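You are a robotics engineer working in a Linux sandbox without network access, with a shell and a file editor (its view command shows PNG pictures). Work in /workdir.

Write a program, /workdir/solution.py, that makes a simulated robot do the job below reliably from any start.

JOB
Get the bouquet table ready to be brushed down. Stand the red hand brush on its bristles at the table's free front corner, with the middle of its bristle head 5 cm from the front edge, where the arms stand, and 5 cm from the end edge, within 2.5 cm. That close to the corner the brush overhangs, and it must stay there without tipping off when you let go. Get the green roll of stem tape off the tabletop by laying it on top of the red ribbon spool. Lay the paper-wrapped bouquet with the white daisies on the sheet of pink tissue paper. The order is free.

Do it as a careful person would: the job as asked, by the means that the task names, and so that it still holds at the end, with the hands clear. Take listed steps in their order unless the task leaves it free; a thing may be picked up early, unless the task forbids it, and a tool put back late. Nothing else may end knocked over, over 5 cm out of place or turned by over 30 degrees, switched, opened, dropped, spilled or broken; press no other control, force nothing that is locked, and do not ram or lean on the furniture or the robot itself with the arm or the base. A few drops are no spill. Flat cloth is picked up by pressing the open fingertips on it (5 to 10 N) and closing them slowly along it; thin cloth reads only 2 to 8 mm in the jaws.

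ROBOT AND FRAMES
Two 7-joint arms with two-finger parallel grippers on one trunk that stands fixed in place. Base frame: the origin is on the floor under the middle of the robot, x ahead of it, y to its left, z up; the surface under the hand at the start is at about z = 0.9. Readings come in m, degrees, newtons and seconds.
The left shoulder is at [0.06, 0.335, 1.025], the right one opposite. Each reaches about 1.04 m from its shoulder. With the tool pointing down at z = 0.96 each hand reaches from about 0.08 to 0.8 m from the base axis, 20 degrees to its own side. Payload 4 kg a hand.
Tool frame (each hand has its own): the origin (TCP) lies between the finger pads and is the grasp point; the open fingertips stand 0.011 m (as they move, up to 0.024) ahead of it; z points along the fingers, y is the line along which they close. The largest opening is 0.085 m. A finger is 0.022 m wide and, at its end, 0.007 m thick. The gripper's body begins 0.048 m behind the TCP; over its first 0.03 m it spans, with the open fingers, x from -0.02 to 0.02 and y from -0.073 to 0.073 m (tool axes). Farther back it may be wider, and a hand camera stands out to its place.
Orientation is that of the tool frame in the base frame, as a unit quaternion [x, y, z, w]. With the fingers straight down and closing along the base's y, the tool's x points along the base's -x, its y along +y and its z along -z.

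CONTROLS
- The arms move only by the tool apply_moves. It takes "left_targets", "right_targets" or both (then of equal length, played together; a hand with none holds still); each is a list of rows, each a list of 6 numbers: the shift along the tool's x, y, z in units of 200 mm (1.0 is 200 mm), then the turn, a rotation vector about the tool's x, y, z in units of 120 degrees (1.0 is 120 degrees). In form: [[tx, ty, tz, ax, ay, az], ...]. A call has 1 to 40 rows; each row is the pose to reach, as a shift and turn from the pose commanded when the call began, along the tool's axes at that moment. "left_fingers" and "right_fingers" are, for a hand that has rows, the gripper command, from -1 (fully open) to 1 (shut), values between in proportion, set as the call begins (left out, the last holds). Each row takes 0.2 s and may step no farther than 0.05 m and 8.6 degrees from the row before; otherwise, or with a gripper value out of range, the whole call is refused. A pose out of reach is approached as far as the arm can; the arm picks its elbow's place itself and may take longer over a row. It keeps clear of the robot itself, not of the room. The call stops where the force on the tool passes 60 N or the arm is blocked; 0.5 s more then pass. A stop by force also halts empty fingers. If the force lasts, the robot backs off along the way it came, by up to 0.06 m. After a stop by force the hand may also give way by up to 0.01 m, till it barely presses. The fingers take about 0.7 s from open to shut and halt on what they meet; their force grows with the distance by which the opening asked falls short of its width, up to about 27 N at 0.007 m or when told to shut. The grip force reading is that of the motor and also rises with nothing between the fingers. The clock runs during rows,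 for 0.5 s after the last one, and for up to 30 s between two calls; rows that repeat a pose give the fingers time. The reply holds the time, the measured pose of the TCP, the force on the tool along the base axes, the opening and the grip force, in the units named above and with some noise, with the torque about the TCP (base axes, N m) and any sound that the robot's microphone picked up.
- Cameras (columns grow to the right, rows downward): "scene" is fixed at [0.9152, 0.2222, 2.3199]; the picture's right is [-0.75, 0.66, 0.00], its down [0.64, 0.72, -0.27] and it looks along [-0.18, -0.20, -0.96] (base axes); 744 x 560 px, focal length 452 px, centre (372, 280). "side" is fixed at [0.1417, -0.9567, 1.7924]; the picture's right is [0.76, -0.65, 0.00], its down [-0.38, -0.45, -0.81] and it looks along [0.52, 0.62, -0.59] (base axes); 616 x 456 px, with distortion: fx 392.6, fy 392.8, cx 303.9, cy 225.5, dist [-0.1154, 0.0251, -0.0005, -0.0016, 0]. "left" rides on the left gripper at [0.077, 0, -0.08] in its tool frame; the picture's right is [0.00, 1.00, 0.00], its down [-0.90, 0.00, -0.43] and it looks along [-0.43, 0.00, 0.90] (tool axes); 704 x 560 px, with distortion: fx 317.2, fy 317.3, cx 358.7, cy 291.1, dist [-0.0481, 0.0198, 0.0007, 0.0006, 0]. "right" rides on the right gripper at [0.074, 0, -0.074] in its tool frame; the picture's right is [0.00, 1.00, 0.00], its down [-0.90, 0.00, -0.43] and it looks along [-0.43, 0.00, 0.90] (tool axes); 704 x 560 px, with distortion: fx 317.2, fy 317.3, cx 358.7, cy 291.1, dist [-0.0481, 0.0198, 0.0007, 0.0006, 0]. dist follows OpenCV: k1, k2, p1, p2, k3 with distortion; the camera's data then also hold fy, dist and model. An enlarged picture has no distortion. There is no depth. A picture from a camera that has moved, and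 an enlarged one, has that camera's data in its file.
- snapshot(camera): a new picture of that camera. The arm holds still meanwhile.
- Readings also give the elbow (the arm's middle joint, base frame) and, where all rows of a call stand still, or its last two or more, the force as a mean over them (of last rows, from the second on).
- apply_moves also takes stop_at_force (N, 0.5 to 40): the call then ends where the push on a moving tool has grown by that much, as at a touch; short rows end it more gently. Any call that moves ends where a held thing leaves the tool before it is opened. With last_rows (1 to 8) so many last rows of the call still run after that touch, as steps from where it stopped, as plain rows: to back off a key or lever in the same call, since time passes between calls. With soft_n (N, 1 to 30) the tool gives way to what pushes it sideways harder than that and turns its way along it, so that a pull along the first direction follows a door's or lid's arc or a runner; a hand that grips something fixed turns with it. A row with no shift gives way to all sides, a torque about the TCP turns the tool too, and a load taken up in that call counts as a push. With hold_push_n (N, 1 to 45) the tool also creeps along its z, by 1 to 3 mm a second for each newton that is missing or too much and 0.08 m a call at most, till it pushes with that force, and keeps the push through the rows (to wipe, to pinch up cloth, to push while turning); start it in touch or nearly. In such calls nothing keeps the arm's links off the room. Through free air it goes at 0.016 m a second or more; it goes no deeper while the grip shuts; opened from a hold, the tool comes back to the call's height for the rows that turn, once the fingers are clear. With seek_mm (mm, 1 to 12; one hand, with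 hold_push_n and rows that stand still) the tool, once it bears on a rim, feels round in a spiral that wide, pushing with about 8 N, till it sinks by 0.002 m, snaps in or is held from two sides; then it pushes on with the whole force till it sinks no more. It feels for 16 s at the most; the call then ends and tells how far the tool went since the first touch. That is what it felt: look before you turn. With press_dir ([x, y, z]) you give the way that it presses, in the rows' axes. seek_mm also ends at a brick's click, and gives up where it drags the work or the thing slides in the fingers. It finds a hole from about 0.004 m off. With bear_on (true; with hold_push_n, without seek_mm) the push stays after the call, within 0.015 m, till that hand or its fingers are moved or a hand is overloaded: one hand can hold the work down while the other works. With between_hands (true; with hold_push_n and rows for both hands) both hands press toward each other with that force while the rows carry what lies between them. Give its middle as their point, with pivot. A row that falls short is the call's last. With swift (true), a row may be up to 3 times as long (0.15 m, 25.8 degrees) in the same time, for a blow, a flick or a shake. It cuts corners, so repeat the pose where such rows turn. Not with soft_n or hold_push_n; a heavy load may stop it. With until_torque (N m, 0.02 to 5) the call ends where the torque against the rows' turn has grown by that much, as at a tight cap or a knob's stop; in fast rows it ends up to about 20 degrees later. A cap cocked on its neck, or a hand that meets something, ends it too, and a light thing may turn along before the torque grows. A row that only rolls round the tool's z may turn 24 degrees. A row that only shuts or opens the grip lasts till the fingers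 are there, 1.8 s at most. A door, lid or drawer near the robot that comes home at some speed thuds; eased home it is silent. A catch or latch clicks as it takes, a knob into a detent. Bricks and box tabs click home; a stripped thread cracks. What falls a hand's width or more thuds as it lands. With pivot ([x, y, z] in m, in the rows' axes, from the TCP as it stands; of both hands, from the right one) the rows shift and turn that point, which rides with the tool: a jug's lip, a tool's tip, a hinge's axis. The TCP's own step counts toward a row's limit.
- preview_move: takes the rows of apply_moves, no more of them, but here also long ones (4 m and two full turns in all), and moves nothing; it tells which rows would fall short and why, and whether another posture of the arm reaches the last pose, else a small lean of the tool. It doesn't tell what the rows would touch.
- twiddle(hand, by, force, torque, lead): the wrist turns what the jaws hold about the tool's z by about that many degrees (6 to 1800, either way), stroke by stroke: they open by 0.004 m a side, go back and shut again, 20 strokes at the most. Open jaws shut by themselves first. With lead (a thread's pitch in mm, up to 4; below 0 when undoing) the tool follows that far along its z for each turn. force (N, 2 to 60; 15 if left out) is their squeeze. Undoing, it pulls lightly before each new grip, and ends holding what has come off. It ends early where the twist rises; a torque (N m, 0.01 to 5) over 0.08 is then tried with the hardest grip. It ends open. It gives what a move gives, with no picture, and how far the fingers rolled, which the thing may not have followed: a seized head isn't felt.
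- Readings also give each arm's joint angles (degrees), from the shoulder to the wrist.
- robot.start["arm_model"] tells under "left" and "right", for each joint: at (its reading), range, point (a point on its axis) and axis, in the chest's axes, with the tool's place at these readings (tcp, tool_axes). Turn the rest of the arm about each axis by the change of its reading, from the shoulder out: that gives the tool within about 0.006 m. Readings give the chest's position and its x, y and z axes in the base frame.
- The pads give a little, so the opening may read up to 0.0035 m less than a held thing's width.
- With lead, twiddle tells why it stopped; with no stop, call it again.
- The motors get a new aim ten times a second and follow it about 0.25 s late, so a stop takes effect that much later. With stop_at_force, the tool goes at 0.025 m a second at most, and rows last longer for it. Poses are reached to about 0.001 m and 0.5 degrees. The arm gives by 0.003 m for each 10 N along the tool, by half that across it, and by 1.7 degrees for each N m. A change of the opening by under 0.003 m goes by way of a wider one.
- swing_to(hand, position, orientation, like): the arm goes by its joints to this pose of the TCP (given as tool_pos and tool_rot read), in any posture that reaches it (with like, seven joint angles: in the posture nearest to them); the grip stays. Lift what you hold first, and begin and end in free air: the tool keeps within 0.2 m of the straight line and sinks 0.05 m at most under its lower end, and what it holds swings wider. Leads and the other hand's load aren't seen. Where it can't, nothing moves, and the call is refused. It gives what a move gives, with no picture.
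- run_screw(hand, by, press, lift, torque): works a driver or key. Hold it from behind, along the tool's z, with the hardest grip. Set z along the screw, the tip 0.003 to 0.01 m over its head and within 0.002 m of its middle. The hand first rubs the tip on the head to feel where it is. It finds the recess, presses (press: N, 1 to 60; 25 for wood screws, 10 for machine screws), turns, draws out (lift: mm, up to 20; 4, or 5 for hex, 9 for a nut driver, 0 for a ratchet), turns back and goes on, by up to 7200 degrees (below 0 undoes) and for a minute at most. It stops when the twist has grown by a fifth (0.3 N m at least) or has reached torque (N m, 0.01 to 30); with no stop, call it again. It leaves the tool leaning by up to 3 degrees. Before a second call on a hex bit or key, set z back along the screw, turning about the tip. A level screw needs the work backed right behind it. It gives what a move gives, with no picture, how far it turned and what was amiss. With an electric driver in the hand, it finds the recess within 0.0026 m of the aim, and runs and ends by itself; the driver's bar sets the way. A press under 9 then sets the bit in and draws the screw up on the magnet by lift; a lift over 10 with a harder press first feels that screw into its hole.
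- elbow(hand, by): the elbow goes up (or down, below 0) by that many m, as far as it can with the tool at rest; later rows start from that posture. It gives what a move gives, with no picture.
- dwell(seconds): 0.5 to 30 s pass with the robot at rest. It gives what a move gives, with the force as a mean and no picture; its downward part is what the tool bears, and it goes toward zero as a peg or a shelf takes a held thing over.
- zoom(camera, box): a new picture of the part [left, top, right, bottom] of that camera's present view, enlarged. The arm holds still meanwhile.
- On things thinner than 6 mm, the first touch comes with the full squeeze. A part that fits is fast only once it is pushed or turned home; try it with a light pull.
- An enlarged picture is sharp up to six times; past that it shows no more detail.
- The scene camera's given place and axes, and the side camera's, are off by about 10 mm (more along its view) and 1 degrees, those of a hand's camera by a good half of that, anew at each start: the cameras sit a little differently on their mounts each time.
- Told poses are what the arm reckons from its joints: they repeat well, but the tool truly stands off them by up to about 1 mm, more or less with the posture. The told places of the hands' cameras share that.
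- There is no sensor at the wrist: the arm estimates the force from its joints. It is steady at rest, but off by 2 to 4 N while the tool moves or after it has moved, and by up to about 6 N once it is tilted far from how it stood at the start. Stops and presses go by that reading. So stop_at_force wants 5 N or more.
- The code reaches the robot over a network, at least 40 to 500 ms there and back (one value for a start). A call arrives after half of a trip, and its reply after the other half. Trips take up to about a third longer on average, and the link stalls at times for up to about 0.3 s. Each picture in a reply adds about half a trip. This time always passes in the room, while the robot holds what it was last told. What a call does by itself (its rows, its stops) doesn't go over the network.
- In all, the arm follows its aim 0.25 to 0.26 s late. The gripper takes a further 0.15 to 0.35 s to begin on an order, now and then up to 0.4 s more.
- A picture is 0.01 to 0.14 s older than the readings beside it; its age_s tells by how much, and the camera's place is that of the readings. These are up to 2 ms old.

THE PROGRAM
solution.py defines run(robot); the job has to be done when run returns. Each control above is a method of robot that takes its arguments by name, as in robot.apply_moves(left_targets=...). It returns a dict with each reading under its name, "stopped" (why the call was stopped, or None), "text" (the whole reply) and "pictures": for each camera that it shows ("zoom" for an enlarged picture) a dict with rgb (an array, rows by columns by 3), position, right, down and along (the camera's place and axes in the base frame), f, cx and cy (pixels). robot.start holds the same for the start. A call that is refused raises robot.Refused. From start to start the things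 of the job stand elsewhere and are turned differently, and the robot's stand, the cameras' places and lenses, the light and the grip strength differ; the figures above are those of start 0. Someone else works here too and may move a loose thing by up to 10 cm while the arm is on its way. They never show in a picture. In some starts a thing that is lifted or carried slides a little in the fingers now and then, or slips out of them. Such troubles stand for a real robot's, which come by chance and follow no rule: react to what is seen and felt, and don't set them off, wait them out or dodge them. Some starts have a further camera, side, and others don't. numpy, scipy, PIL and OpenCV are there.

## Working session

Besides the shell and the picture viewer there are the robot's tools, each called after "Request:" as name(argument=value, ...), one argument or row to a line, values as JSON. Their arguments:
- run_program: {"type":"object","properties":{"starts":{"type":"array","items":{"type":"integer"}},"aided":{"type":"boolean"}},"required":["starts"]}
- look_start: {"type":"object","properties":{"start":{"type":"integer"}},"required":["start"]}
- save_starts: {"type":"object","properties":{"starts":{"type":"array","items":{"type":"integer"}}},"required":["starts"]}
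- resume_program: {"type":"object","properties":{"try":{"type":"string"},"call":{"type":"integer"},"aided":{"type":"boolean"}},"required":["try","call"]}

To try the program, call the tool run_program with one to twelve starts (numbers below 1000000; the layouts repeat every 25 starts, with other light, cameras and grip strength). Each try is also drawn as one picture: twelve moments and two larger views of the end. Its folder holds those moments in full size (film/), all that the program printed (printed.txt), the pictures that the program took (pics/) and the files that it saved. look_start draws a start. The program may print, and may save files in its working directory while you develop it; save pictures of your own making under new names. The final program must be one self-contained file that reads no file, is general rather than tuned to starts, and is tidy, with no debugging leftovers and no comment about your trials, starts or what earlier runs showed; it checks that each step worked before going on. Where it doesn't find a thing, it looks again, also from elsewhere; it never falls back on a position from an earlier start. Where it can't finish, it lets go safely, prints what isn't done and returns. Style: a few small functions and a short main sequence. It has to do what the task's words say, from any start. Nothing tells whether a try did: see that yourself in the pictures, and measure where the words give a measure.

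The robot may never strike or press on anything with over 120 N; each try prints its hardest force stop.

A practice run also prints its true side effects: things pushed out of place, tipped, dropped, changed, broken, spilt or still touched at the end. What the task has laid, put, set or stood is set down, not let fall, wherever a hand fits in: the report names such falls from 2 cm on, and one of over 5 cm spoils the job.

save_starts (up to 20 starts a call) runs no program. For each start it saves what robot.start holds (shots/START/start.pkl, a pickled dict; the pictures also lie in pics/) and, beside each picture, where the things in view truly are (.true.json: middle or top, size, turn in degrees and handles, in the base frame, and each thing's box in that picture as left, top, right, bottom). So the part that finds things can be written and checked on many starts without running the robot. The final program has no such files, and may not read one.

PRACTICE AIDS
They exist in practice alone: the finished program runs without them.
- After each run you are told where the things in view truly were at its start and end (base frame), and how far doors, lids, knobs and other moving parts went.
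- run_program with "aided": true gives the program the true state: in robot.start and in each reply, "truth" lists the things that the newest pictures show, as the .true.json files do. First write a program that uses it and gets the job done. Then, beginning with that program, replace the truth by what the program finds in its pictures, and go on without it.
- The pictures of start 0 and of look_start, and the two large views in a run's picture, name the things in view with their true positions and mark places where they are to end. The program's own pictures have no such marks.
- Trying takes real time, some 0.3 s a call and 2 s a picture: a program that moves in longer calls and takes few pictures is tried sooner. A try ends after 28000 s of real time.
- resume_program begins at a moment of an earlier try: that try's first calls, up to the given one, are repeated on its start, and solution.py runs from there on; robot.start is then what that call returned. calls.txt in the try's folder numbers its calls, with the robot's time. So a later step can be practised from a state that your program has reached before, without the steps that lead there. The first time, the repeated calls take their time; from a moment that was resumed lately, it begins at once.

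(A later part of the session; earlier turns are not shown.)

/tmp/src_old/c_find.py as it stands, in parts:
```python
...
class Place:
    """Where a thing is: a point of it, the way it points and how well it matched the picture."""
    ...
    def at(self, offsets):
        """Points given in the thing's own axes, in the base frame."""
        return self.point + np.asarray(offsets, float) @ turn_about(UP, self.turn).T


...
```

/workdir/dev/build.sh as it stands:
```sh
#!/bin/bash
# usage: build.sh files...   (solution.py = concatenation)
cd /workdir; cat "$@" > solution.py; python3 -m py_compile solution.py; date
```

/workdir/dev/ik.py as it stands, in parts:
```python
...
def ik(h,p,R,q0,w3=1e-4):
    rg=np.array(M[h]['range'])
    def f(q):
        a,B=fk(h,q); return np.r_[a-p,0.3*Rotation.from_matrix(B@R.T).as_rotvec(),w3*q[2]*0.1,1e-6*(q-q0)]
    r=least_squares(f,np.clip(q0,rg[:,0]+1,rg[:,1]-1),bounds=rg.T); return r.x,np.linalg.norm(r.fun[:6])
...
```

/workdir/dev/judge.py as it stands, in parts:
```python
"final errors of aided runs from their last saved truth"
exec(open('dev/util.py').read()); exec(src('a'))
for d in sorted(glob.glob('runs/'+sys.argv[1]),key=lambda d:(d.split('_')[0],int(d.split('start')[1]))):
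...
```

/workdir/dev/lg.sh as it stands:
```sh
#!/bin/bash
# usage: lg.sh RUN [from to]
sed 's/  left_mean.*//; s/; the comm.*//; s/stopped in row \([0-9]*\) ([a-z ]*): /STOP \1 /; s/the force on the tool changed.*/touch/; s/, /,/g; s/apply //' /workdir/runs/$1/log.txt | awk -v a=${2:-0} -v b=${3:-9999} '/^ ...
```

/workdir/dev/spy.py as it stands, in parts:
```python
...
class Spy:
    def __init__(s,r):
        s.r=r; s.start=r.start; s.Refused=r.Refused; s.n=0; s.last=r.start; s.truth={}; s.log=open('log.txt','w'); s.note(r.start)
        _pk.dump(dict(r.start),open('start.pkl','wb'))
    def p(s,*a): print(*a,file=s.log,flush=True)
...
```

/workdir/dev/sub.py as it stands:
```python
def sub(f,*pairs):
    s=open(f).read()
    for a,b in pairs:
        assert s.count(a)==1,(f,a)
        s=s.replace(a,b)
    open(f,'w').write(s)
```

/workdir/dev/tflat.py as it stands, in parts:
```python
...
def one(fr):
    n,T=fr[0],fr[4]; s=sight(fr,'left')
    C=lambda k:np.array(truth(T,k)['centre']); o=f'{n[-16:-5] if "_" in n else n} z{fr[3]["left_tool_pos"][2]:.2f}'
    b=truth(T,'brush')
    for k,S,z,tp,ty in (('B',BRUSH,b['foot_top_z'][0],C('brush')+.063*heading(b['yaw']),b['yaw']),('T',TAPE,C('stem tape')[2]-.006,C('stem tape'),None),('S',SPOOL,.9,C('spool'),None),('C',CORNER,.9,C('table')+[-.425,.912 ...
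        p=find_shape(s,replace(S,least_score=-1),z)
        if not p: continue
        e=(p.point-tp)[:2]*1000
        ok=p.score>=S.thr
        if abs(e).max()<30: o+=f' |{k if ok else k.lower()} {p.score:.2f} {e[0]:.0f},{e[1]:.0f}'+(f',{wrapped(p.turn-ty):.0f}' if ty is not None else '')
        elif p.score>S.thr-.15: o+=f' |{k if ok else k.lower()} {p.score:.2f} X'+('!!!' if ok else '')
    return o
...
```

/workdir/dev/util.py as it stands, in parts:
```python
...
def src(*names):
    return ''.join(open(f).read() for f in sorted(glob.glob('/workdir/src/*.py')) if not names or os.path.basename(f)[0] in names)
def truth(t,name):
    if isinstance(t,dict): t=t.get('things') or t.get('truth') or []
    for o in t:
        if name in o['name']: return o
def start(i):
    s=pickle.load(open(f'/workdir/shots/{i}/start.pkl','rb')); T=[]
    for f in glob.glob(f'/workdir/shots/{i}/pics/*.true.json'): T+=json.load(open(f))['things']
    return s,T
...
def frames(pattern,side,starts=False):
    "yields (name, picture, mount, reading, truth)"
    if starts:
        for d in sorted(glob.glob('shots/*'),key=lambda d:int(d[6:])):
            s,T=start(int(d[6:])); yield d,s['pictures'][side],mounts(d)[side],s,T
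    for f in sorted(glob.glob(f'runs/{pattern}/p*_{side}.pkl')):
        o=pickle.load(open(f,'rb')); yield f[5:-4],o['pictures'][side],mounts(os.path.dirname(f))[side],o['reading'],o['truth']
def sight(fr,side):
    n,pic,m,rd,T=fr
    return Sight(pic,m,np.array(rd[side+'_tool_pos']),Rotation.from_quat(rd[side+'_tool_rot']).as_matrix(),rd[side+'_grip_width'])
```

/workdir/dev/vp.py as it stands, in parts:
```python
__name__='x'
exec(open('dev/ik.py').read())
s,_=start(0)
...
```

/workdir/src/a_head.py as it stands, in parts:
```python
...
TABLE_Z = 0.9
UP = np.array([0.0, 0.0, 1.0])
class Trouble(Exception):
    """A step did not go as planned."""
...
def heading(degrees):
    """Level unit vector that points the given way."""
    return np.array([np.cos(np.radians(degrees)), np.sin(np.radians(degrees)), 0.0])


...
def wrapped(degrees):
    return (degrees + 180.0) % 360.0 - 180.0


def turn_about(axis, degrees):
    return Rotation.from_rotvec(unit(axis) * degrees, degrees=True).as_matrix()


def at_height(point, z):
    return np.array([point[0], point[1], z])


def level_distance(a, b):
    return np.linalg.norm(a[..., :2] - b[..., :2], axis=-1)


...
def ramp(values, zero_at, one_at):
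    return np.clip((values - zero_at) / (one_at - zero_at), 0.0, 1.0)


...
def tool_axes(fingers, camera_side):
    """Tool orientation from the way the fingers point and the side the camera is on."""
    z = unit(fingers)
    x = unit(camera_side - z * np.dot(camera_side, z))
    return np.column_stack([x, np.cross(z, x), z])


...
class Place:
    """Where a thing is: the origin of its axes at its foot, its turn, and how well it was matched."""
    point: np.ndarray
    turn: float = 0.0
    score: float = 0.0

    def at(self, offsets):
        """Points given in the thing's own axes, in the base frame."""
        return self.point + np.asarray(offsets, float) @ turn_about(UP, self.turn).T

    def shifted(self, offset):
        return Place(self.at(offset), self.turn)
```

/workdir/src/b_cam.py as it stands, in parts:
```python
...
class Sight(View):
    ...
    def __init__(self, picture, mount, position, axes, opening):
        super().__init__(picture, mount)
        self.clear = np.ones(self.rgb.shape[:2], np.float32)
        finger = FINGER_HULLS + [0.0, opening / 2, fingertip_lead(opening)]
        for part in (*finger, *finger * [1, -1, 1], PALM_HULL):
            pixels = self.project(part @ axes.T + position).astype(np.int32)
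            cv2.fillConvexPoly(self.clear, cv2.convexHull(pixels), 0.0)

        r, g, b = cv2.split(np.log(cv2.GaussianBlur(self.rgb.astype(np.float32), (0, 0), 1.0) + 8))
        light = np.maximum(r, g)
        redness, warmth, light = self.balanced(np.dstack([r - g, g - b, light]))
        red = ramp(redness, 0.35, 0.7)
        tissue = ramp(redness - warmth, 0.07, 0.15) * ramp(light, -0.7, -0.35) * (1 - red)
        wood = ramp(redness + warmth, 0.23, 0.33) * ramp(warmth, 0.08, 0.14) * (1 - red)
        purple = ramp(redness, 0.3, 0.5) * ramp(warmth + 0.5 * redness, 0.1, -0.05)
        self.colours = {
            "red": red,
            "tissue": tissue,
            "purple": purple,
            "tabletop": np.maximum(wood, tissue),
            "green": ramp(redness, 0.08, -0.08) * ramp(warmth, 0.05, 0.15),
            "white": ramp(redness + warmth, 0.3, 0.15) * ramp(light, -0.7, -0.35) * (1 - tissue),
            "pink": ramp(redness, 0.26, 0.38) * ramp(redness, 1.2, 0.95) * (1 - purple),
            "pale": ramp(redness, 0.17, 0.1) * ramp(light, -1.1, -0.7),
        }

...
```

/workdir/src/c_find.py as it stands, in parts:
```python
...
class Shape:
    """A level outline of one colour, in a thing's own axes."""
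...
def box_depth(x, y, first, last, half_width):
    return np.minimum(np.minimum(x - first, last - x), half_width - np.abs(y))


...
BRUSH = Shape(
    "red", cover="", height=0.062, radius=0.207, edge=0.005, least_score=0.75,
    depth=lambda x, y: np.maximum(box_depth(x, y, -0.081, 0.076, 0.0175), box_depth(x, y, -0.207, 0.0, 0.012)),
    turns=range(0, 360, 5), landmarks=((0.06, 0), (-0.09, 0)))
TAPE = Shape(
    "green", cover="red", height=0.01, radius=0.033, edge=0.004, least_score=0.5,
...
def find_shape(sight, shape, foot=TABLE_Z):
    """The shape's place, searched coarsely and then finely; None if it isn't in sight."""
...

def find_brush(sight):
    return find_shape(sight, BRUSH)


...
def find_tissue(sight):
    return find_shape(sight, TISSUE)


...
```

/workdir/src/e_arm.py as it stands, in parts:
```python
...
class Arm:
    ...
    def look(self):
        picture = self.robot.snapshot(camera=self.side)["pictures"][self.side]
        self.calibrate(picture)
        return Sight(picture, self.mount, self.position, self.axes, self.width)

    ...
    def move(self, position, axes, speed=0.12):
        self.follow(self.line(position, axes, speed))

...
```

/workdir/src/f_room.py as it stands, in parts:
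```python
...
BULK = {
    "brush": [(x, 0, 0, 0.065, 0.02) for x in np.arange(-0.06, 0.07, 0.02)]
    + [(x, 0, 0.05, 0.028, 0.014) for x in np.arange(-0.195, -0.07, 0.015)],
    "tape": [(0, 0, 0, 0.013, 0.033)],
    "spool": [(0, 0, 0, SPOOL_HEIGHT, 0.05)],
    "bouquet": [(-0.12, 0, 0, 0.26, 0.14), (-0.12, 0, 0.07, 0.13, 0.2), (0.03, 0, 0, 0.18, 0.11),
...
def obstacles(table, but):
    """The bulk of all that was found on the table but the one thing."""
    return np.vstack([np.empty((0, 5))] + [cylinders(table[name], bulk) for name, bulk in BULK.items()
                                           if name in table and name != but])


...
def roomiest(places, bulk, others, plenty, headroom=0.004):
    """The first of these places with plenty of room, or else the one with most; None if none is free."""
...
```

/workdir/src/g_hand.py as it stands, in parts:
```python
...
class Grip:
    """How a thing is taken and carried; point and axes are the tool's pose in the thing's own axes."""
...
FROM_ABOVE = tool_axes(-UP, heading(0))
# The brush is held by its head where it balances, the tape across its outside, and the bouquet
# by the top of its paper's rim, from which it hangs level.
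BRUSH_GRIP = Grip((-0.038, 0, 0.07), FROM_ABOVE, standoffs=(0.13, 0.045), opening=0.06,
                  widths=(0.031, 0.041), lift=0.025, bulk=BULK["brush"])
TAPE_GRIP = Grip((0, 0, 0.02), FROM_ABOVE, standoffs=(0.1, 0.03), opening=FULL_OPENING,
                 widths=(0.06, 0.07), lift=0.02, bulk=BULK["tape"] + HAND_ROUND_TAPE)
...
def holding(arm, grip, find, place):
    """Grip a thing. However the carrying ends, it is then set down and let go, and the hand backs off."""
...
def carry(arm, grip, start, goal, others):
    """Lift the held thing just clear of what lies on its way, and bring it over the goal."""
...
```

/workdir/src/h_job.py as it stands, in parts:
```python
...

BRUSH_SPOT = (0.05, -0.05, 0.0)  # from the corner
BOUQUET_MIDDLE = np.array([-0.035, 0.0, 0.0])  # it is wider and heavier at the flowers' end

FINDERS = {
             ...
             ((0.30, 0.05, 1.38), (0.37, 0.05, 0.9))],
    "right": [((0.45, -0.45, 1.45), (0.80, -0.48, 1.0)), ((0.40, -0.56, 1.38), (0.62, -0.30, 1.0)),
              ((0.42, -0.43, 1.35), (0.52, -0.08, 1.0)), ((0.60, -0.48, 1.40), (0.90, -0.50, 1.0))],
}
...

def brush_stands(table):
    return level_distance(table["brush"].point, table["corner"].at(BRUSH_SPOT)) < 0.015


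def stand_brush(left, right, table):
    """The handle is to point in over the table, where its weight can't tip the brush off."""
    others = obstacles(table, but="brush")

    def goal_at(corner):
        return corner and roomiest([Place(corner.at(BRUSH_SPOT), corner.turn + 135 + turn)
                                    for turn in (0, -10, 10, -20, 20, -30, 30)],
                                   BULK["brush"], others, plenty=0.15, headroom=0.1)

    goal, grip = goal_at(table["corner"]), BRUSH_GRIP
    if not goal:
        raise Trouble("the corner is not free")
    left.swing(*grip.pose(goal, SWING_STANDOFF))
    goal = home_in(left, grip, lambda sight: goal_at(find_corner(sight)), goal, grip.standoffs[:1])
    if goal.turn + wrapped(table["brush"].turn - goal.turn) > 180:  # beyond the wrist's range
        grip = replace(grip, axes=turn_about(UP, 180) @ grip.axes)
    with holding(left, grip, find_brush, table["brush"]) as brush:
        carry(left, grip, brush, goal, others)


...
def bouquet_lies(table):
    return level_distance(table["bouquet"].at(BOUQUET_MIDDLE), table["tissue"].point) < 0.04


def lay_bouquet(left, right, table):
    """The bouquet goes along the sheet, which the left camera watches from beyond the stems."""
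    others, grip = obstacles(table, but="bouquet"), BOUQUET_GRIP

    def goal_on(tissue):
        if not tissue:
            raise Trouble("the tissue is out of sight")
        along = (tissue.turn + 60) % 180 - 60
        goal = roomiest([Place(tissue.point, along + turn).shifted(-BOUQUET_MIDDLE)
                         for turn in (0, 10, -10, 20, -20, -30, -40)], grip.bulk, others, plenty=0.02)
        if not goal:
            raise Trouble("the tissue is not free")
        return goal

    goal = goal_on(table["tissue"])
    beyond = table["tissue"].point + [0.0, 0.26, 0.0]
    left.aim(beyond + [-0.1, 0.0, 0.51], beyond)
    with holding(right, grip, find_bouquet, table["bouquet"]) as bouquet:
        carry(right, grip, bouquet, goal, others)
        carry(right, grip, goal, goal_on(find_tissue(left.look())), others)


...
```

View /tmp/o.png

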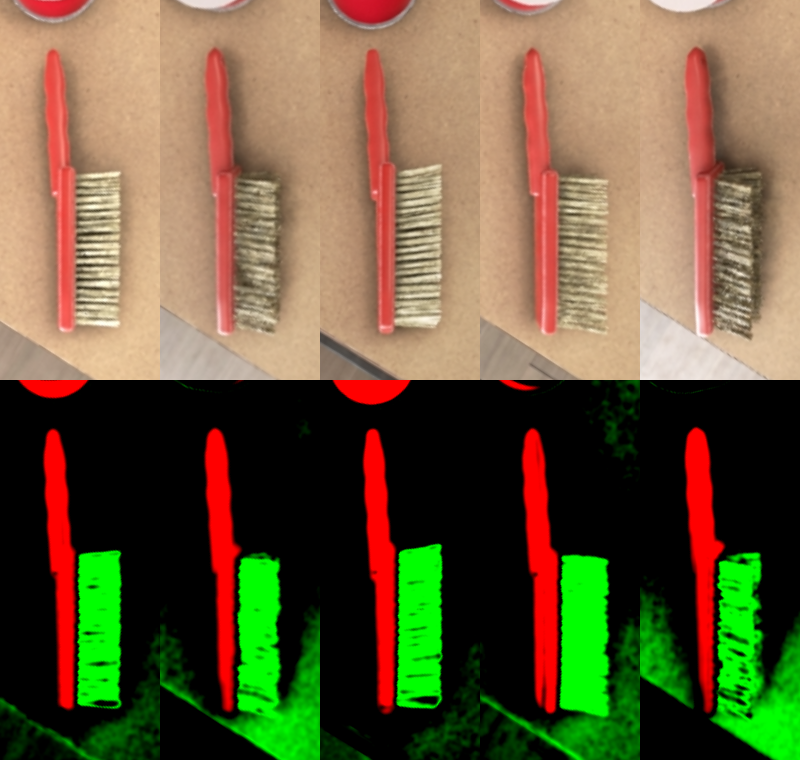

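```bash
cd /workdir && python3 - <<'E'
exec(open('dev/sub.py').read())
sub('src/a_head.py',
('''    score: float = 0.0

''','''    score: float = 0.0
    fallen: int = 0  # 1 or -1 if it has fallen over, its top toward its own y or -y

'''))
sub('src/b_cam.py',
('''        self.colours = {
            "red": red,
''','''        straw = ramp(redness, 0.14, 0.1) * ramp(warmth, 0.1, 0.16)
        self.colours = {
            "red": red,
            "red or straw": np.maximum(red, straw),
'''))
sub('src/c_find.py',
('''TAPE = Shape(''','''FALLEN_BRUSH = {
    side: replace(BRUSH, colour="red or straw", height=0.022, least_score=0.65,
                  depth=lambda x, y, side=side: np.maximum(
                      box_depth(x, side * y + 0.0085, -0.08, 0.078, 0.0305),
                      box_depth(x, side * y + 0.07 * x - 0.014, -0.203, -0.053, 0.01)))
    for side in (1, -1)}
TAPE = Shape('''),
('''def find_brush(sight):
    return find_shape(sight, BRUSH)
''','''def find_standing_brush(sight):
    return find_shape(sight, BRUSH)


def find_fallen_brush(sight):
    places = [replace(place, fallen=side) for side, shape in FALLEN_BRUSH.items()
              if (place := find_shape(sight, shape))]
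    return max(places, key=lambda place: place.score, default=None)


def find_brush(sight):
    return find_standing_brush(sight) or find_fallen_brush(sight)
'''))
E
cat > dev/tbr.py <<'E'
exec(open('dev/util.py').read()); exec(src('a','b','c'))
def one(fr):
    n,T=fr[0],fr[4]; s=sight(fr,'left'); b=truth(T,'brush')
    tp=np.array(b['centre'])+.063*heading(b['yaw']); o=f'{n[-16:-5] if "_" in n else n} z{fr[3]["left_tool_pos"][2]:.2f} tilt{b["tilt"]}'
    for k,S in (('B',BRUSH),('+',FALLEN_BRUSH[1]),('-',FALLEN_BRUSH[-1])):
        p=find_shape(s,replace(S,least_score=-1))
        if not p: continue
        e=((p.point-tp)@turn_about(UP,b['yaw']))[:2]*1000
        o+=f' |{k} {p.score:.2f} '+(f'{e[0]:.0f},{e[1]:.0f},{wrapped(p.turn-b["yaw"]):.0f}' if abs(e).max()<50 else 'X')
    return o
from multiprocessing import Pool
cv2.setNumThreads(1)
F=[f for f in frames(sys.argv[1],'left') if f[3]['left_tool_pos'][2]>float(sys.argv[2])][:int(sys.argv[3])]
with Pool(4) as P:
    for o in P.imap(one,F): print(o)
E
python3 dev/tbr.py 007_start12 0 10; python3 dev/tbr.py '007_start[0346]' 1.25 24
```

```text
tart12/p005 z1.31 tilt0 |B 0.95 2,3,1 |+ 0.60 X
tart12/p007 z1.32 tilt0 |B 0.90 -1,3,1
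tart12/p010 z1.10 tilt0 |B 0.72 5,8,2
tart12/p015 z1.10 tilt0 |B 0.94 -1,1,0 |+ 0.50 X |- 0.49 X
tart12/p017 z1.02 tilt0 |B 0.94 5,0,0 |+ 0.49 X
tart12/p028 z1.31 tilt90 |B 0.54 24,-21,0 |+ 0.52 0,15,2 |- 0.89 1,-1,0
tart12/p030 z1.32 tilt90 |B 0.53 -13,-11,-1 |- 0.81 3,-1,-1
tart12/p032 z1.28 tilt90 |B 0.54 39,-6,7 |+ 0.53 -0,15,2 |- 0.88 -1,-1,0
tart12/p034 z1.28 tilt90 |B 0.57 8,-31,1 |+ 0.48 X |- 0.76 4,1,1
tart12/p036 z1.28 tilt90 |B 0.52 -27,-4,-1 |- 0.67 -1,-2,-2
start0/p006 z1.31 tilt0 |B 0.90 2,2,2 |+ 0.54 -2,-16,-176 |- 0.59 -2,-15,-4
start0/p008 z1.32 tilt0 |B 0.87 1,0,2 |+ 0.52 X |- 0.60 19,-17,-5
start0/p030 z1.31 tilt0 |B 0.93 -1,1,2 |+ 0.47 -1,-9,14 |- 0.56 -8,-11,-4
start0/p032 z1.32 tilt0 |B 0.73 -5,6,4 |+ 0.39 X |- 0.49 3,-25,-3
start0/p050 z1.31 tilt0 |B 0.93 -1,1,2 |+ 0.48 -1,-9,15 |- 0.56 -8,-12,-4
start0/p052 z1.32 tilt0 |B 0.73 -3,5,4 |- 0.49 4,-25,-3
start0/p064 z1.31 tilt0 |B 0.79 -2,2,2 |+ 0.46 6,-23,11 |- 0.57 6,-13,-4
start0/p074 z1.31 tilt0 |B 0.93 -0,0,2 |+ 0.48 -0,-10,14 |- 0.56 -8,-11,-4
start0/p076 z1.32 tilt0 |B 0.73 -4,5,4 |- 0.48 4,-26,-3
start3/p005 z1.31 tilt0 |B 0.95 -0,-3,1 |+ 0.50 X |- 0.60 -12,-9,-7
start3/p007 z1.32 tilt0 |B 0.88 -8,-1,1
start3/p029 z1.31 tilt0 |B 0.81 -3,3,1 |+ 0.49 -8,-14,7 |- 0.55 -9,3,-5
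start3/p031 z1.32 tilt0 |B 0.72 -9,12,3 |- 0.59 4,-5,-2
start3/p052 z1.31 tilt0 |B 0.82 -3,3,1 |+ 0.50 -6,-14,7 |- 0.55 -10,5,-4
start3/p054 z1.32 tilt0 |B 0.73 -8,12,3 |- 0.58 14,-4,-2
start3/p072 z1.31 tilt0 |B 0.72 -16,3,179 |+ 0.50 -7,-14,7 |- 0.55 -11,5,-4
start3/p074 z1.32 tilt0 |B 0.72 -8,14,4 |- 0.62 2,-3,-1
start3/p076 z1.28 tilt0 |B 0.87 -3,0,1 |+ 0.51 -17,-9,6 |- 0.49 -19,10,-5
start3/p088 z1.31 tilt0 |B 0.75 -6,11,3 |- 0.58 -0,-4,-2
start3/p100 z1.31 tilt0 |B 0.81 -3,3,1 |+ 0.49 -6,-14,7 |- 0.55 -12,3,-5
start3/p102 z1.32 tilt0 |B 0.73 -7,12,3 |- 0.61 7,-2,-1
start4/p005 z1.31 tilt0 |B 0.95 -2,1,1 |+ 0.47 X |- 0.60 -15,-4,-6
start4/p007 z1.32 tilt0 |B 0.88 -9,2,1
start4/p029 z1.31 tilt0 |B 0.87 -2,4,1 |+ 0.50 -5,-8,7 |- 0.54 -6,9,-5
```

```bash
cd /workdir && sed -i 's/height=0.022, least_score=0.65/height=0.022, least_score=0.7/' src/c_find.py && cat > /tmp/c.py <<'E'
exec(open('dev/util.py').read()); exec(src('a','b','c'))
ims=[]
for fr in frames('007_start3','left'):
    if fr[0][-9:-5] not in('p052','p072'): continue
    s=sight(fr,'left')
    ims.append(np.vstack([s.rgb[:400],(np.dstack([s.colours['red'],s.clear*.2,0*s.clear])*255).astype(np.uint8)[:400]]))
cv2.imwrite('/tmp/o.png',np.hstack(ims)[...,::-1])
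E
python3 /tmp/c.py
```

```text
(no output)
```

View /tmp/o.png

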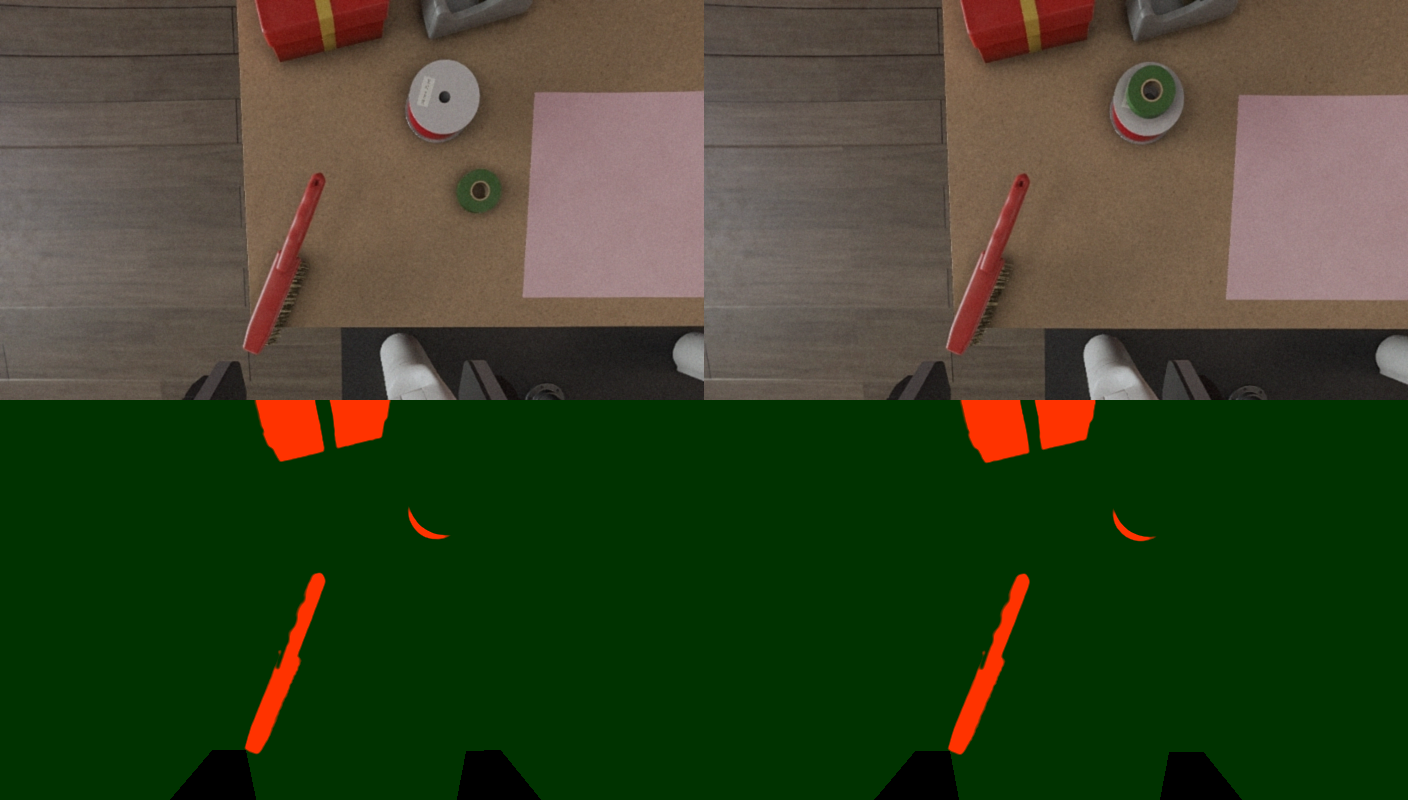

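```bash
cd /workdir && python3 - <<'E'
exec(open('dev/sub.py').read())
sub('src/c_find.py',('turns=range(0, 360, 5), landmarks=((0.06, 0), (-0.09, 0)))','turns=range(0, 360, 3), landmarks=((0.05, 0), (-0.125, 0)))'))
sub('src/g_hand.py',
('''# The brush is held by its head where it balances, the tape across its outside, and the bouquet
# by the top of its paper's rim, from which it hangs level.
''','''# The brush is held by its head where it balances (by its handle if it has fallen over), the tape
# across its outside, and the bouquet by the top of its paper's rim, from which it hangs level.
'''),
('''TAPE_GRIP = ''','''FALLEN_BRUSH_GRIP = {
    side: Grip((-0.103, 0.021 * side, 0.028), tool_axes(-UP, heading(90 + 90 * side)), standoffs=(0.19,),
               opening=0.04, widths=(0.012, 0.026), lift=0.035, bulk=BULK["brush"])
    for side in (1, -1)}
TAPE_GRIP = '''))
sub('src/h_job.py',
('''BRUSH_SPOT = (0.05, -0.05, 0.0)  # from the corner
BOUQUET_MIDDLE = np.array([-0.035, 0.0, 0.0])''','''BRUSH_SPOT = (0.05, -0.05, 0.0)  # from the corner
RAISING_SPOT = (0.11, -0.11, 0.0)
BOUQUET_MIDDLE = np.array([-0.025, 0.0, 0.0])'''),
('''((0.40, -0.56, 1.38), (0.62, -0.30, 1.0)),
              ((0.42, -0.43, 1.35), (0.52, -0.08, 1.0)), ''','''((0.17, -0.30, 1.45), (0.36, -0.12, 1.0)),
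              ((0.32, -0.45, 1.42), (0.56, -0.33, 1.0)), '''),
('''def brush_stands(table):
    return level_distance(table["brush"].point, table["corner"].at(BRUSH_SPOT)) < 0.015
''','''def brush_stands(table):
    brush = table["brush"]
    return not brush.fallen and level_distance(brush.point, table["corner"].at(BRUSH_SPOT)) < 0.015


def raise_brush(left, table):
    """Roll the fallen brush onto its bristles near the corner, where the level hand has room past the edge."""
    side, corner = table["brush"].fallen, table["corner"]
    grip, goal = FALLEN_BRUSH_GRIP[side], Place(corner.at(RAISING_SPOT), corner.turn - 45 - 90 * side)
    with holding(left, grip, find_fallen_brush, table["brush"]) as brush:
        carry(left, grip, brush, goal, obstacles(table, but="brush"))
        left.move(at_height(left.position, TABLE_Z + 0.08), turn_about(heading(goal.turn), 87 * side) @ left.axes)
'''),
('''    others = obstacles(table, but="brush")

''','''    if table["brush"].fallen:
        return raise_brush(left, table)
    others = obstacles(table, but="brush")

'''),
('with holding(left, grip, find_brush, table["brush"])','with holding(left, grip, find_standing_brush, table["brush"])'),
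('table["tissue"].point) < 0.04','table["tissue"].point) < 0.045'),
('''"""The bouquet goes along the sheet, which the left camera watches from beyond the stems."""''','''"""The bouquet goes across the sheet from corner to corner; the left camera watches the sheet meanwhile."""'''),
('''        along = (tissue.turn + 60) % 180 - 60
        goal = roomiest([Place(tissue.point, along + turn).shifted(-BOUQUET_MIDDLE)
                         for turn in (0, 10, -10, 20, -20, -30, -40)], grip.bulk, others, plenty=0.02)
''','''        goal = roomiest([Place(tissue.point, turn).shifted(-BOUQUET_MIDDLE)
                         for turn in (45, 35, 55, 25, 65, 15, 75, 5)], grip.bulk, others, plenty=0.02)
'''),
('''        carry(right, grip, goal, goal_on(find_tissue(left.look())), others)
''','''        tissue = find_tissue(left.look())
        if tissue and level_distance(tissue.point, table["tissue"].point) > 0.015:
            carry(right, grip, goal, goal_on(tissue), others)
'''),
('''        if not tissue:
            raise Trouble("the tissue is out of sight")
''',''))
E
cat > /tmp/t3.py <<'E'
__name__='x'
exec(open('dev/ik.py').read())
np.set_printoptions(precision=0)
for c in ((.16,.5),(.16,.7),(.31,.5),(.31,.7)):
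  for side in (1,-1):
    goal=Place(np.array([c[0]+.11,c[1]-.11,.9]),-45-90*side); A=turn_about(UP,goal.turn)@tool_axes(-UP,heading(90+90*side)); p=goal.at((-.103,.021*side,.07))
    q=np.array([-30,10,0,100,0,70,0.]); o=''
    for r in (0,20,40,60,75,87):
        q,e=ik('left',p,turn_about(heading(goal.turn),r*side)@A,q)
        if r in(0,60,87): o+=f' {q} {e:.3f}'
    B=turn_about(heading(goal.turn),87*side)@A
    for d in (.07,.19):
        q,e=ik('left',p-d*B[:,2],B,q); o+=f' back {q} {e:.3f}'
    q,e=ik('left',at_height(p-d*B[:,2],1.18),B,q); o+=f' up {e:.3f}'
    print(c,side,o.replace('. ',' ').replace('  ',' '))
E
python3 /tmp/t3.py
```

```text
(0.16, 0.5) 1  [-22  7 -0 114 -0 59 -23.] 0.000 [-71 26 -0 127 -54 74 65.] 0.000 [-77 49 -0 126 -58 90 86.] 0.000 back [-86 50  0 118 -49 95 81.] 0.000 back [-97 53  0 101 -40 107 74.] 0.000 up 0.000
(0.16, 0.5) -1  [ 8 -17 -1 135 -0 62 -54.] 0.000 [-154  45 -87 145 -13  56  24.] 0.037 [-154 109 -87 145  24  59 -18.] 0.026 back [-118  49  -2 140 -19  77  92.] 0.000 back [-122  49  0 119 -13  99  87.] 0.000 up 0.000
(0.16, 0.7) 1  [-47 21  0 95 -0 64  2.] 0.000 [-78 43 -0 89 -46 91 51.] 0.000 [-82 59 -0 86 -57 108 61.] 0.000 back [-87 62  0 75 -55 115 56.] 0.000 back [-107  78 -40  47 -30 117  28.] 0.000 up 0.000
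(0.16, 0.7) -1  [-49 -5  0 127  0 58  4.] 0.000 [-96 29 -0 120 -33 85 71.] 0.000 [-100  51  -0 116 -35  98  82.] 0.000 back [-105  53  0 105 -31 106  78.] 0.000 back [-122  62 -19  81 -24 117  59.] 0.000 up 0.000
(0.31, 0.5) 1  [-15 25  0 89 -0 66 -30.] 0.000 [-50 32 -0 113 -68 68 52.] 0.000 [-56 51 -0 114 -79 90 76.] 0.000 back [-65 51  0 111 -70 93 73.] 0.000 back [-79 53  0 100 -58 102 67.] 0.000 up 0.000
(0.31, 0.5) -1  [ 5  5 -0 117  0 58 -50.] 0.000 [-107  62 -96 145  32  15 -50.] 0.010 [-112 108 -88 145  57  22 -47.] 0.016 back [-84 50 -2 145 -54 77 101.] 0.000 back [-99 47  0 129 -36 90 88.] 0.000 up 0.000
(0.31, 0.7) 1  [-35 36  0 70 -0 74 -9.] 0.000 [-63 48 -0 77 -56 86 39.] 0.000 [-67 62 -0 76 -71 102 51.] 0.000 back [-73 65  0 68 -68 108 47.] 0.000 back [-85 73 -8 46 -61 117 35.] 0.000 up 0.000
(0.31, 0.7) -1  [-30 11  0 110 -0 60 -15.] 0.000 [-73 30 -0 118 -51 78 61.] 0.000 [-78 51 -0 116 -57 94 79.] 0.000 back [-86 52  0 108 -50 100 74.] 0.000 back [-96 57  0 89 -43 113 67.] 0.000 up 0.000
```

```bash
cd /workdir && cat > /tmp/t3.py <<'E'
__name__='x'
exec(open('dev/ik.py').read())
np.set_printoptions(precision=0)
for side in (1,-1):
 for spot in ((.11,-.11),(.13,-.09),(.15,-.09)):
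  for beta in (-50,-60,-70,-80):
    o=''
    for c in ((.16,.5),(.16,.7),(.31,.5),(.31,.7)):
        goal=Place(np.array([c[0]+spot[0],c[1]+spot[1],.9]),beta-90*side); A=turn_about(UP,goal.turn)@tool_axes(-UP,heading(90+90*side)); p=goal.at((-.103,.021*side,.07))
        q=np.array([-30,10,0,100,0,70,0.]); Q=[];E=[]
        for r in (0,30,60,75,87):
            B=turn_about(heading(goal.turn),r*side)@A
            q,e=ik('left',p,B,q); Q.append(q);E.append(e)
        Q=np.array(Q); o+=f' | {Q[:,3].max():.0f} {Q[:,5].max():.0f} {abs(Q[:,2]).max():.0f} {max(E)*1000:.0f}'
    print(side,spot,beta,o)
E
python3 /tmp/t3.py
```

```text
1 (0.11, -0.11) -50  | 124 91 0 0 | 95 110 0 0 | 111 91 0 0 | 73 105 0 0
1 (0.11, -0.11) -60  | 119 94 0 0 | 96 115 0 0 | 102 95 0 0 | 71 112 0 0
1 (0.11, -0.11) -70  | 115 98 0 0 | 98 117 8 0 | 94 100 0 0 | 72 117 6 0
1 (0.11, -0.11) -80  | 114 101 0 0 | 100 117 23 0 | 89 105 0 0 | 74 117 38 0
1 (0.13, -0.09) -50  | 120 93 0 0 | 90 111 0 0 | 105 92 0 0 | 65 106 0 0
1 (0.13, -0.09) -60  | 114 97 0 0 | 91 117 1 0 | 96 97 0 0 | 64 114 0 0
1 (0.13, -0.09) -70  | 111 100 0 0 | 93 117 14 0 | 88 102 0 0 | 65 117 16 0
1 (0.13, -0.09) -80  | 111 104 0 0 | 95 117 35 0 | 83 108 0 0 | 68 117 86 7
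1 (0.15, -0.09) -50  | 118 93 0 0 | 87 111 0 0 | 102 92 0 0 | 62 106 0 0
1 (0.15, -0.09) -60  | 112 97 0 0 | 88 117 0 0 | 93 96 0 0 | 59 113 0 0
1 (0.15, -0.09) -70  | 108 101 0 0 | 90 117 14 0 | 85 102 0 0 | 60 117 18 0
1 (0.15, -0.09) -80  | 107 105 0 0 | 92 117 36 0 | 79 108 0 0 | 63 117 87 13
-1 (0.11, -0.11) -50  | 145 100 88 22 | 127 101 0 0 | 145 62 90 2 | 113 98 0 0
-1 (0.11, -0.11) -60  | 145 76 1 0 | 127 107 0 0 | 138 84 0 0 | 111 104 0 0
-1 (0.11, -0.11) -70  | 140 83 1 0 | 126 113 0 0 | 129 89 0 0 | 111 112 0 0
-1 (0.11, -0.11) -80  | 138 89 1 0 | 124 117 9 0 | 123 96 0 0 | 111 117 8 0
-1 (0.13, -0.09) -50  | 145 67 88 8 | 123 103 0 0 | 142 82 0 0 | 109 99 0 0
-1 (0.13, -0.09) -60  | 141 80 1 0 | 123 109 0 0 | 133 87 0 0 | 107 106 0 0
-1 (0.13, -0.09) -70  | 137 87 1 0 | 122 117 43 0 | 125 92 0 0 | 107 114 0 0
-1 (0.13, -0.09) -80  | 136 93 1 0 | 121 117 22 0 | 119 99 0 0 | 106 117 15 0
-1 (0.15, -0.09) -50  | 145 64 88 7 | 121 102 0 0 | 140 84 0 0 | 107 99 0 0
-1 (0.15, -0.09) -60  | 141 81 1 0 | 121 109 1 0 | 131 87 0 0 | 104 106 0 0
-1 (0.15, -0.09) -70  | 136 87 1 0 | 121 115 0 0 | 122 93 0 0 | 104 114 0 0
-1 (0.15, -0.09) -80  | 135 93 0 0 | 119 117 20 0 | 116 99 0 0 | 103 116 18 0
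```

```bash
cd /workdir && python3 - <<'E'
exec(open('dev/sub.py').read())
sub('src/h_job.py',('corner.turn - 45 - 90 * side','corner.turn - 60 - 83 * side'),('RAISING_SPOT = (0.11, -0.11, 0.0)','RAISING_SPOT = (0.12, -0.1, 0.0)'))
sub('dev/spy.py',('''        _pk.dump(dict(r.start),''','''        s.start=dict(r.start); s.start['pictures']=dict(s.start.get('pictures') or {})
        for h in('left','right'):
            if h not in s.start['pictures']: s.start['pictures'][h]=r.snapshot(camera=h)['pictures'][h]
        _pk.dump(dict(s.start),'''))
E
sed -n 20,28p runs/007_start12/calls.txt | cut -c1-150; dev/build.sh src/*.py dev/spy.py
```

```text
20 50.4 s apply_moves
21 54.0 s apply_moves
22 55.8 s apply_moves
23 58.5 s apply_moves
24 58.7 s snapshot
25 60.6 s apply_moves
26 69.2 s swing_to
27 70.9 s apply_moves
28 71.1 s snapshot
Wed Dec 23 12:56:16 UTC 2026
```

Request:
resume_program(
  try="007_start12",
  call=23,
  aided=true,
)

```text
start 12: the program ran to its end; ended at 693 s after 217 calls; force stops 0; side effects: none; picture: runs/009_start12/film.png
truly, at the start (base frame, m): hand brush middle [0.39, 0.289, 0.939], turned 90.0 degrees; bouquet table middle [0.585, -0.41, 0.45], turned -90.0 degrees; stem tape middle [0.254, 0.129, 0.906], turned 78.0 degrees; new ribbon spool middle [0.497, 0.166, 0.92], turned -173.0 degrees; wrapped daisy bouquet middle [0.826, -0.609, 1.028], turned -90.0 degrees; tissue paper middle [0.37, -0.15, 0.9], its own corners [[0.21, 0.05, 0.9], [0.21, -0.35, 0.9], [0.53, -0.35, 0.9], [0.53, 0.05, 0.9]], 100% lying open; tape dispenser middle [0.65, 0.15, 0.936], turned -75.0 degrees; box lid middle [0.67, 0.38, 0.972], turned -78.0 degrees; gift box middle [0.67, 0.38, 0.936], turned -78.0 degrees
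truly, at the end (base frame, m): hand brush middle [0.26, 0.335, 0.939], turned -3.0 degrees; bouquet table middle [0.585, -0.41, 0.45], turned -90.0 degrees; stem tape middle [0.499, 0.166, 0.946], turned 78.0 degrees; new ribbon spool middle [0.497, 0.166, 0.92], turned -173.0 degrees; wrapped daisy bouquet middle [0.388, -0.125, 1.031], turned -45.0 degrees; tissue paper middle [0.37, -0.15, 0.9], its own corners [[0.21, 0.05, 0.9], [0.21, -0.35, 0.9], [0.53, -0.35, 0.9], [0.53, 0.05, 0.9]], 100% lying open
Trying to stand the brush at the corner: what the hand made for is not where it was
Trying to stand the brush at the corner: the left hand does not reach that far
Trying to stand the brush at the corner: what the hand made for is not where it was
Trying to stand the brush at the corner: what the hand made for is not where it was
Trying to stand the brush at the corner: what the hand made for is not where it was
Not done: stand the brush at the corner.
```

```bash
cd /workdir && dev/lg.sh 009_start12 0 52
```

```text
   find bouquet ([0.827,-0.612,0.9],0,0.74)
2 l 61.4 [0.2812,0.4109,1.1803] F [-0.2,0.4,-1.4] w 0.0604 q [-19,-10,2,91,0,99,-124] 
3 swing l 70.0 [0.2406,0.4205,1.3107] F [1.0,-0.2,-0.6] w 0.0604 q [-20,-20,11,74,-6,110,28] 
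4 l 71.7 [0.2407,0.4206,1.3107] F [1.0,-0.4,-0.4] w 0.0851 q [-20,-20,11,74,-6,110,28]
   find tabletop ([0.155,0.487,0.9],2,0.98)
   find red None
   find red or straw None
   find red or straw ([0.321,0.387,0.9],124,0.9)
   find white ([0.512,0.157,0.9],0,0.94)
   find green ([0.267,0.134,0.94],0,0.86)
   find green ([0.265,0.106,0.9],0,0.78)
   find white ([0.512,0.157,0.9],0,0.94)
   find tissue None
6 swing l 85.5 [0.2695,0.1503,1.3167] F [2.5,1.4,0.0] w 0.0851 q [33,-10,-21,68,16,107,-47] 
   find tissue ([0.365,-0.149,0.9],90,0.97)
8 swing l 91.4 [0.396,0.3141,1.1377] F [0.0,-0.4,1.7] w 0.0851 q [4,3,2,87,0,90,-127] 
9 l 93.4 [0.3957,0.3137,1.1383] F [0.9,0.4,0.3] w 0.0405 q [4,3,2,87,0,90,-127]
10 l 94.3 [0.3953,0.3135,1.1178] F [0.8,0.3,0.3] w 0.0405 q [4,3,2,90,0,87,-126] 
   find red or straw None
   find red or straw None
12 l 100.6 [0.3956,0.3136,1.1576] F [0.0,0.3,-0.9] w 0.0405 q [5,3,2,83,0,94,-126] 
   find red or straw None
   find red or straw None
   find bouquet ([0.827,-0.612,0.9],0,0.71)
15 l 107.5 [0.3964,0.3137,1.18] F [0.8,1.2,-1.5] w 0.0405 q [5,4,2,78,0,98,-126] 
16 swing l 116.2 [0.2406,0.4211,1.311] F [1.0,-0.7,-0.4] w 0.0405 q [-20,-19,11,73,-6,110,28] 
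17 l 117.9 [0.2408,0.421,1.3108] F [0.9,0.1,-0.1] w 0.0851 q [-20,-19,11,73,-6,110,28]
   find tabletop ([0.159,0.504,0.9],0,0.99)
   find red None
   find red or straw None
   find red or straw ([0.318,0.399,0.9],122,0.89)
   find white ([0.498,0.166,0.9],0,0.97)
   find green ([0.257,0.153,0.94],0,0.83)
   find green ([0.254,0.128,0.9],0,0.86)
   find white ([0.498,0.166,0.9],0,0.97)
   find tissue None
19 swing l 131.9 [0.2693,0.1507,1.3165] F [0.4,0.1,-0.4] w 0.0851 q [32,-10,-21,68,15,107,-47] 
   find tissue ([0.37,-0.15,0.9],90,0.97)
21 swing l 137.8 [0.3898,0.323,1.138] F [-0.3,0.2,-1.0] w 0.0851 q [3,2,2,88,0,90,-123] 
22 l 139.5 [0.3898,0.3229,1.1379] F [-0.1,-0.1,-0.2] w 0.0405 q [3,2,2,88,0,90,-123]
23 l 140.4 [0.3901,0.3231,1.1181] F [1.1,0.2,0.8] w 0.0405 q [3,2,2,91,0,87,-123] 
   find red or straw None
   find red or straw None
25 l 146.6 [0.3899,0.323,1.1578] F [0.3,0.0,-1.9] w 0.0405 q [3,2,2,84,0,94,-123] 
   find red or straw None
   find red or straw ([0.316,0.401,0.9],123,0.83)
27 l 153.2 [0.3899,0.3273,1.1182] F [0.5,-0.6,0.9] w 0.0405 q [3,2,2,91,0,87,-123] 
   find red or straw None
   find red or straw ([0.317,0.403,0.9],122,0.84)
29 l 166.9 [0.39,0.326,0.9987] F [0.2,-0.8,0.7] w 0.0405 q [3,6,2,109,0,65,-123] 
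30 l 173.1 [0.3898,0.3268,0.9276] F [-1.1,-0.3,0.4] w 0.0405 q [2,12,2,118,-1,51,-121] 
31 l 174.8 [0.3898,0.3268,0.9277] F [0.7,0.0,1.0] w 0.022 q [2,12,2,118,-1,51,-121]
      > hand brush [0.355,0.349,0.918] 118.0 90 0.9
32 l 176.5 [0.3895,0.3261,0.9634] F [1.0,0.2,-3.5] w 0.022 q [3,8,3,114,-1,58,-122] 
      > hand brush [0.355,0.348,0.954] 118.0 90 0.935
33 l 184.0 [0.2033,0.3453,0.9664] F [23.9,4.1,-3.9] w 0.022 q [9,-21,10,138,4,61,-26]  the left upper arm leant on so: 
      > hand brush [0.23,0.377,0.958] 21.0 90 0.936
34 l 186.4 [0.2019,0.3447,0.9501] F [4.4,-0.9,-2.9] w 0.022 q [9,-19,9,140,4,57,-27] STOP 9 touch
      > hand brush [0.23,0.378,0.936] 22.0 90 0.901
35 l 188.8 [0.2023,0.3448,0.9503] F [-0.1,0.0,-0.5] w 0.0405 q [9,-18,9,140,4,58,-27]
      > hand brush [0.23,0.375,0.918] 24.0 90 0.9
36 l 192.2 [0.1975,0.3444,1.14] F [1.5,0.6,-1.6] w 0.0405 q [8,-25,6,107,3,97,-26] 
   find bouquet ([0.827,-0.612,0.9],0,0.74)
38 l 194.0 [0.1981,0.3443,1.1796] F [0.2,-0.1,-1.1] w 0.0405 q [9,-24,6,99,3,104,-27] 
39 swing l 197.7 [0.2403,0.4205,1.3106] F [0.9,-1.1,-1.5] w 0.0405 q [-20,-19,11,73,-6,110,28] 
40 l 199.9 [0.2408,0.4207,1.3107] F [0.0,-1.2,-2.0] w 0.0851 q [-20,-19,11,74,-6,110,28]
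   find tabletop ([0.158,0.504,0.9],0,0.98)
   find red None
   find red or straw None
   find red or straw ([0.287,0.399,0.9],24,0.79)
   find white ([0.497,0.166,0.9],0,0.97)
   find green ([0.257,0.152,0.94],0,0.83)
   find green ([0.254,0.127,0.9],0,0.86)
   find white ([0.497,0.166,0.9],0,0.97)
   find tissue None
42 swing l 214.2 [0.27,0.1503,1.3168] F [0.5,1.5,-0.3] w 0.0851 q [32,-10,-21,68,16,107,-47] 
   find tissue ([0.371,-0.151,0.9],90,0.85)
44 swing l 218.0 [0.202,0.3374,1.1381] F [0.9,0.0,0.4] w 0.0851 q [-3,-24,0,107,0,97,-21] 
45 l 219.8 [0.2017,0.3372,1.1379] F [0.9,-0.3,0.0] w 0.0401 q [-3,-24,0,107,0,97,-21]
46 l 220.8 [0.2016,0.3383,1.1181] F [0.6,-0.7,0.4] w 0.0401 q [-3,-24,0,111,0,93,-21] 
   find red or straw None
   find red or straw None
48 l 227.0 [0.2024,0.3382,1.1582] F [0.0,-0.1,-0.1] w 0.0401 q [-3,-23,0,103,0,100,-21] 
   find red or straw None
   find red or straw ([0.289,0.402,0.9],25,0.81)
50 l 233.6 [0.2047,0.3387,1.1174] F [-0.2,-0.6,1.3] w 0.0401 q [-3,-24,0,110,0,93,-22] 
   find red or straw None
   find red or straw None
52 l 240.2 [0.2046,0.3388,1.1582] F [0.0,0.4,-2.0] w 0.0401 q [-3,-23,0,103,0,100,-22] 
```

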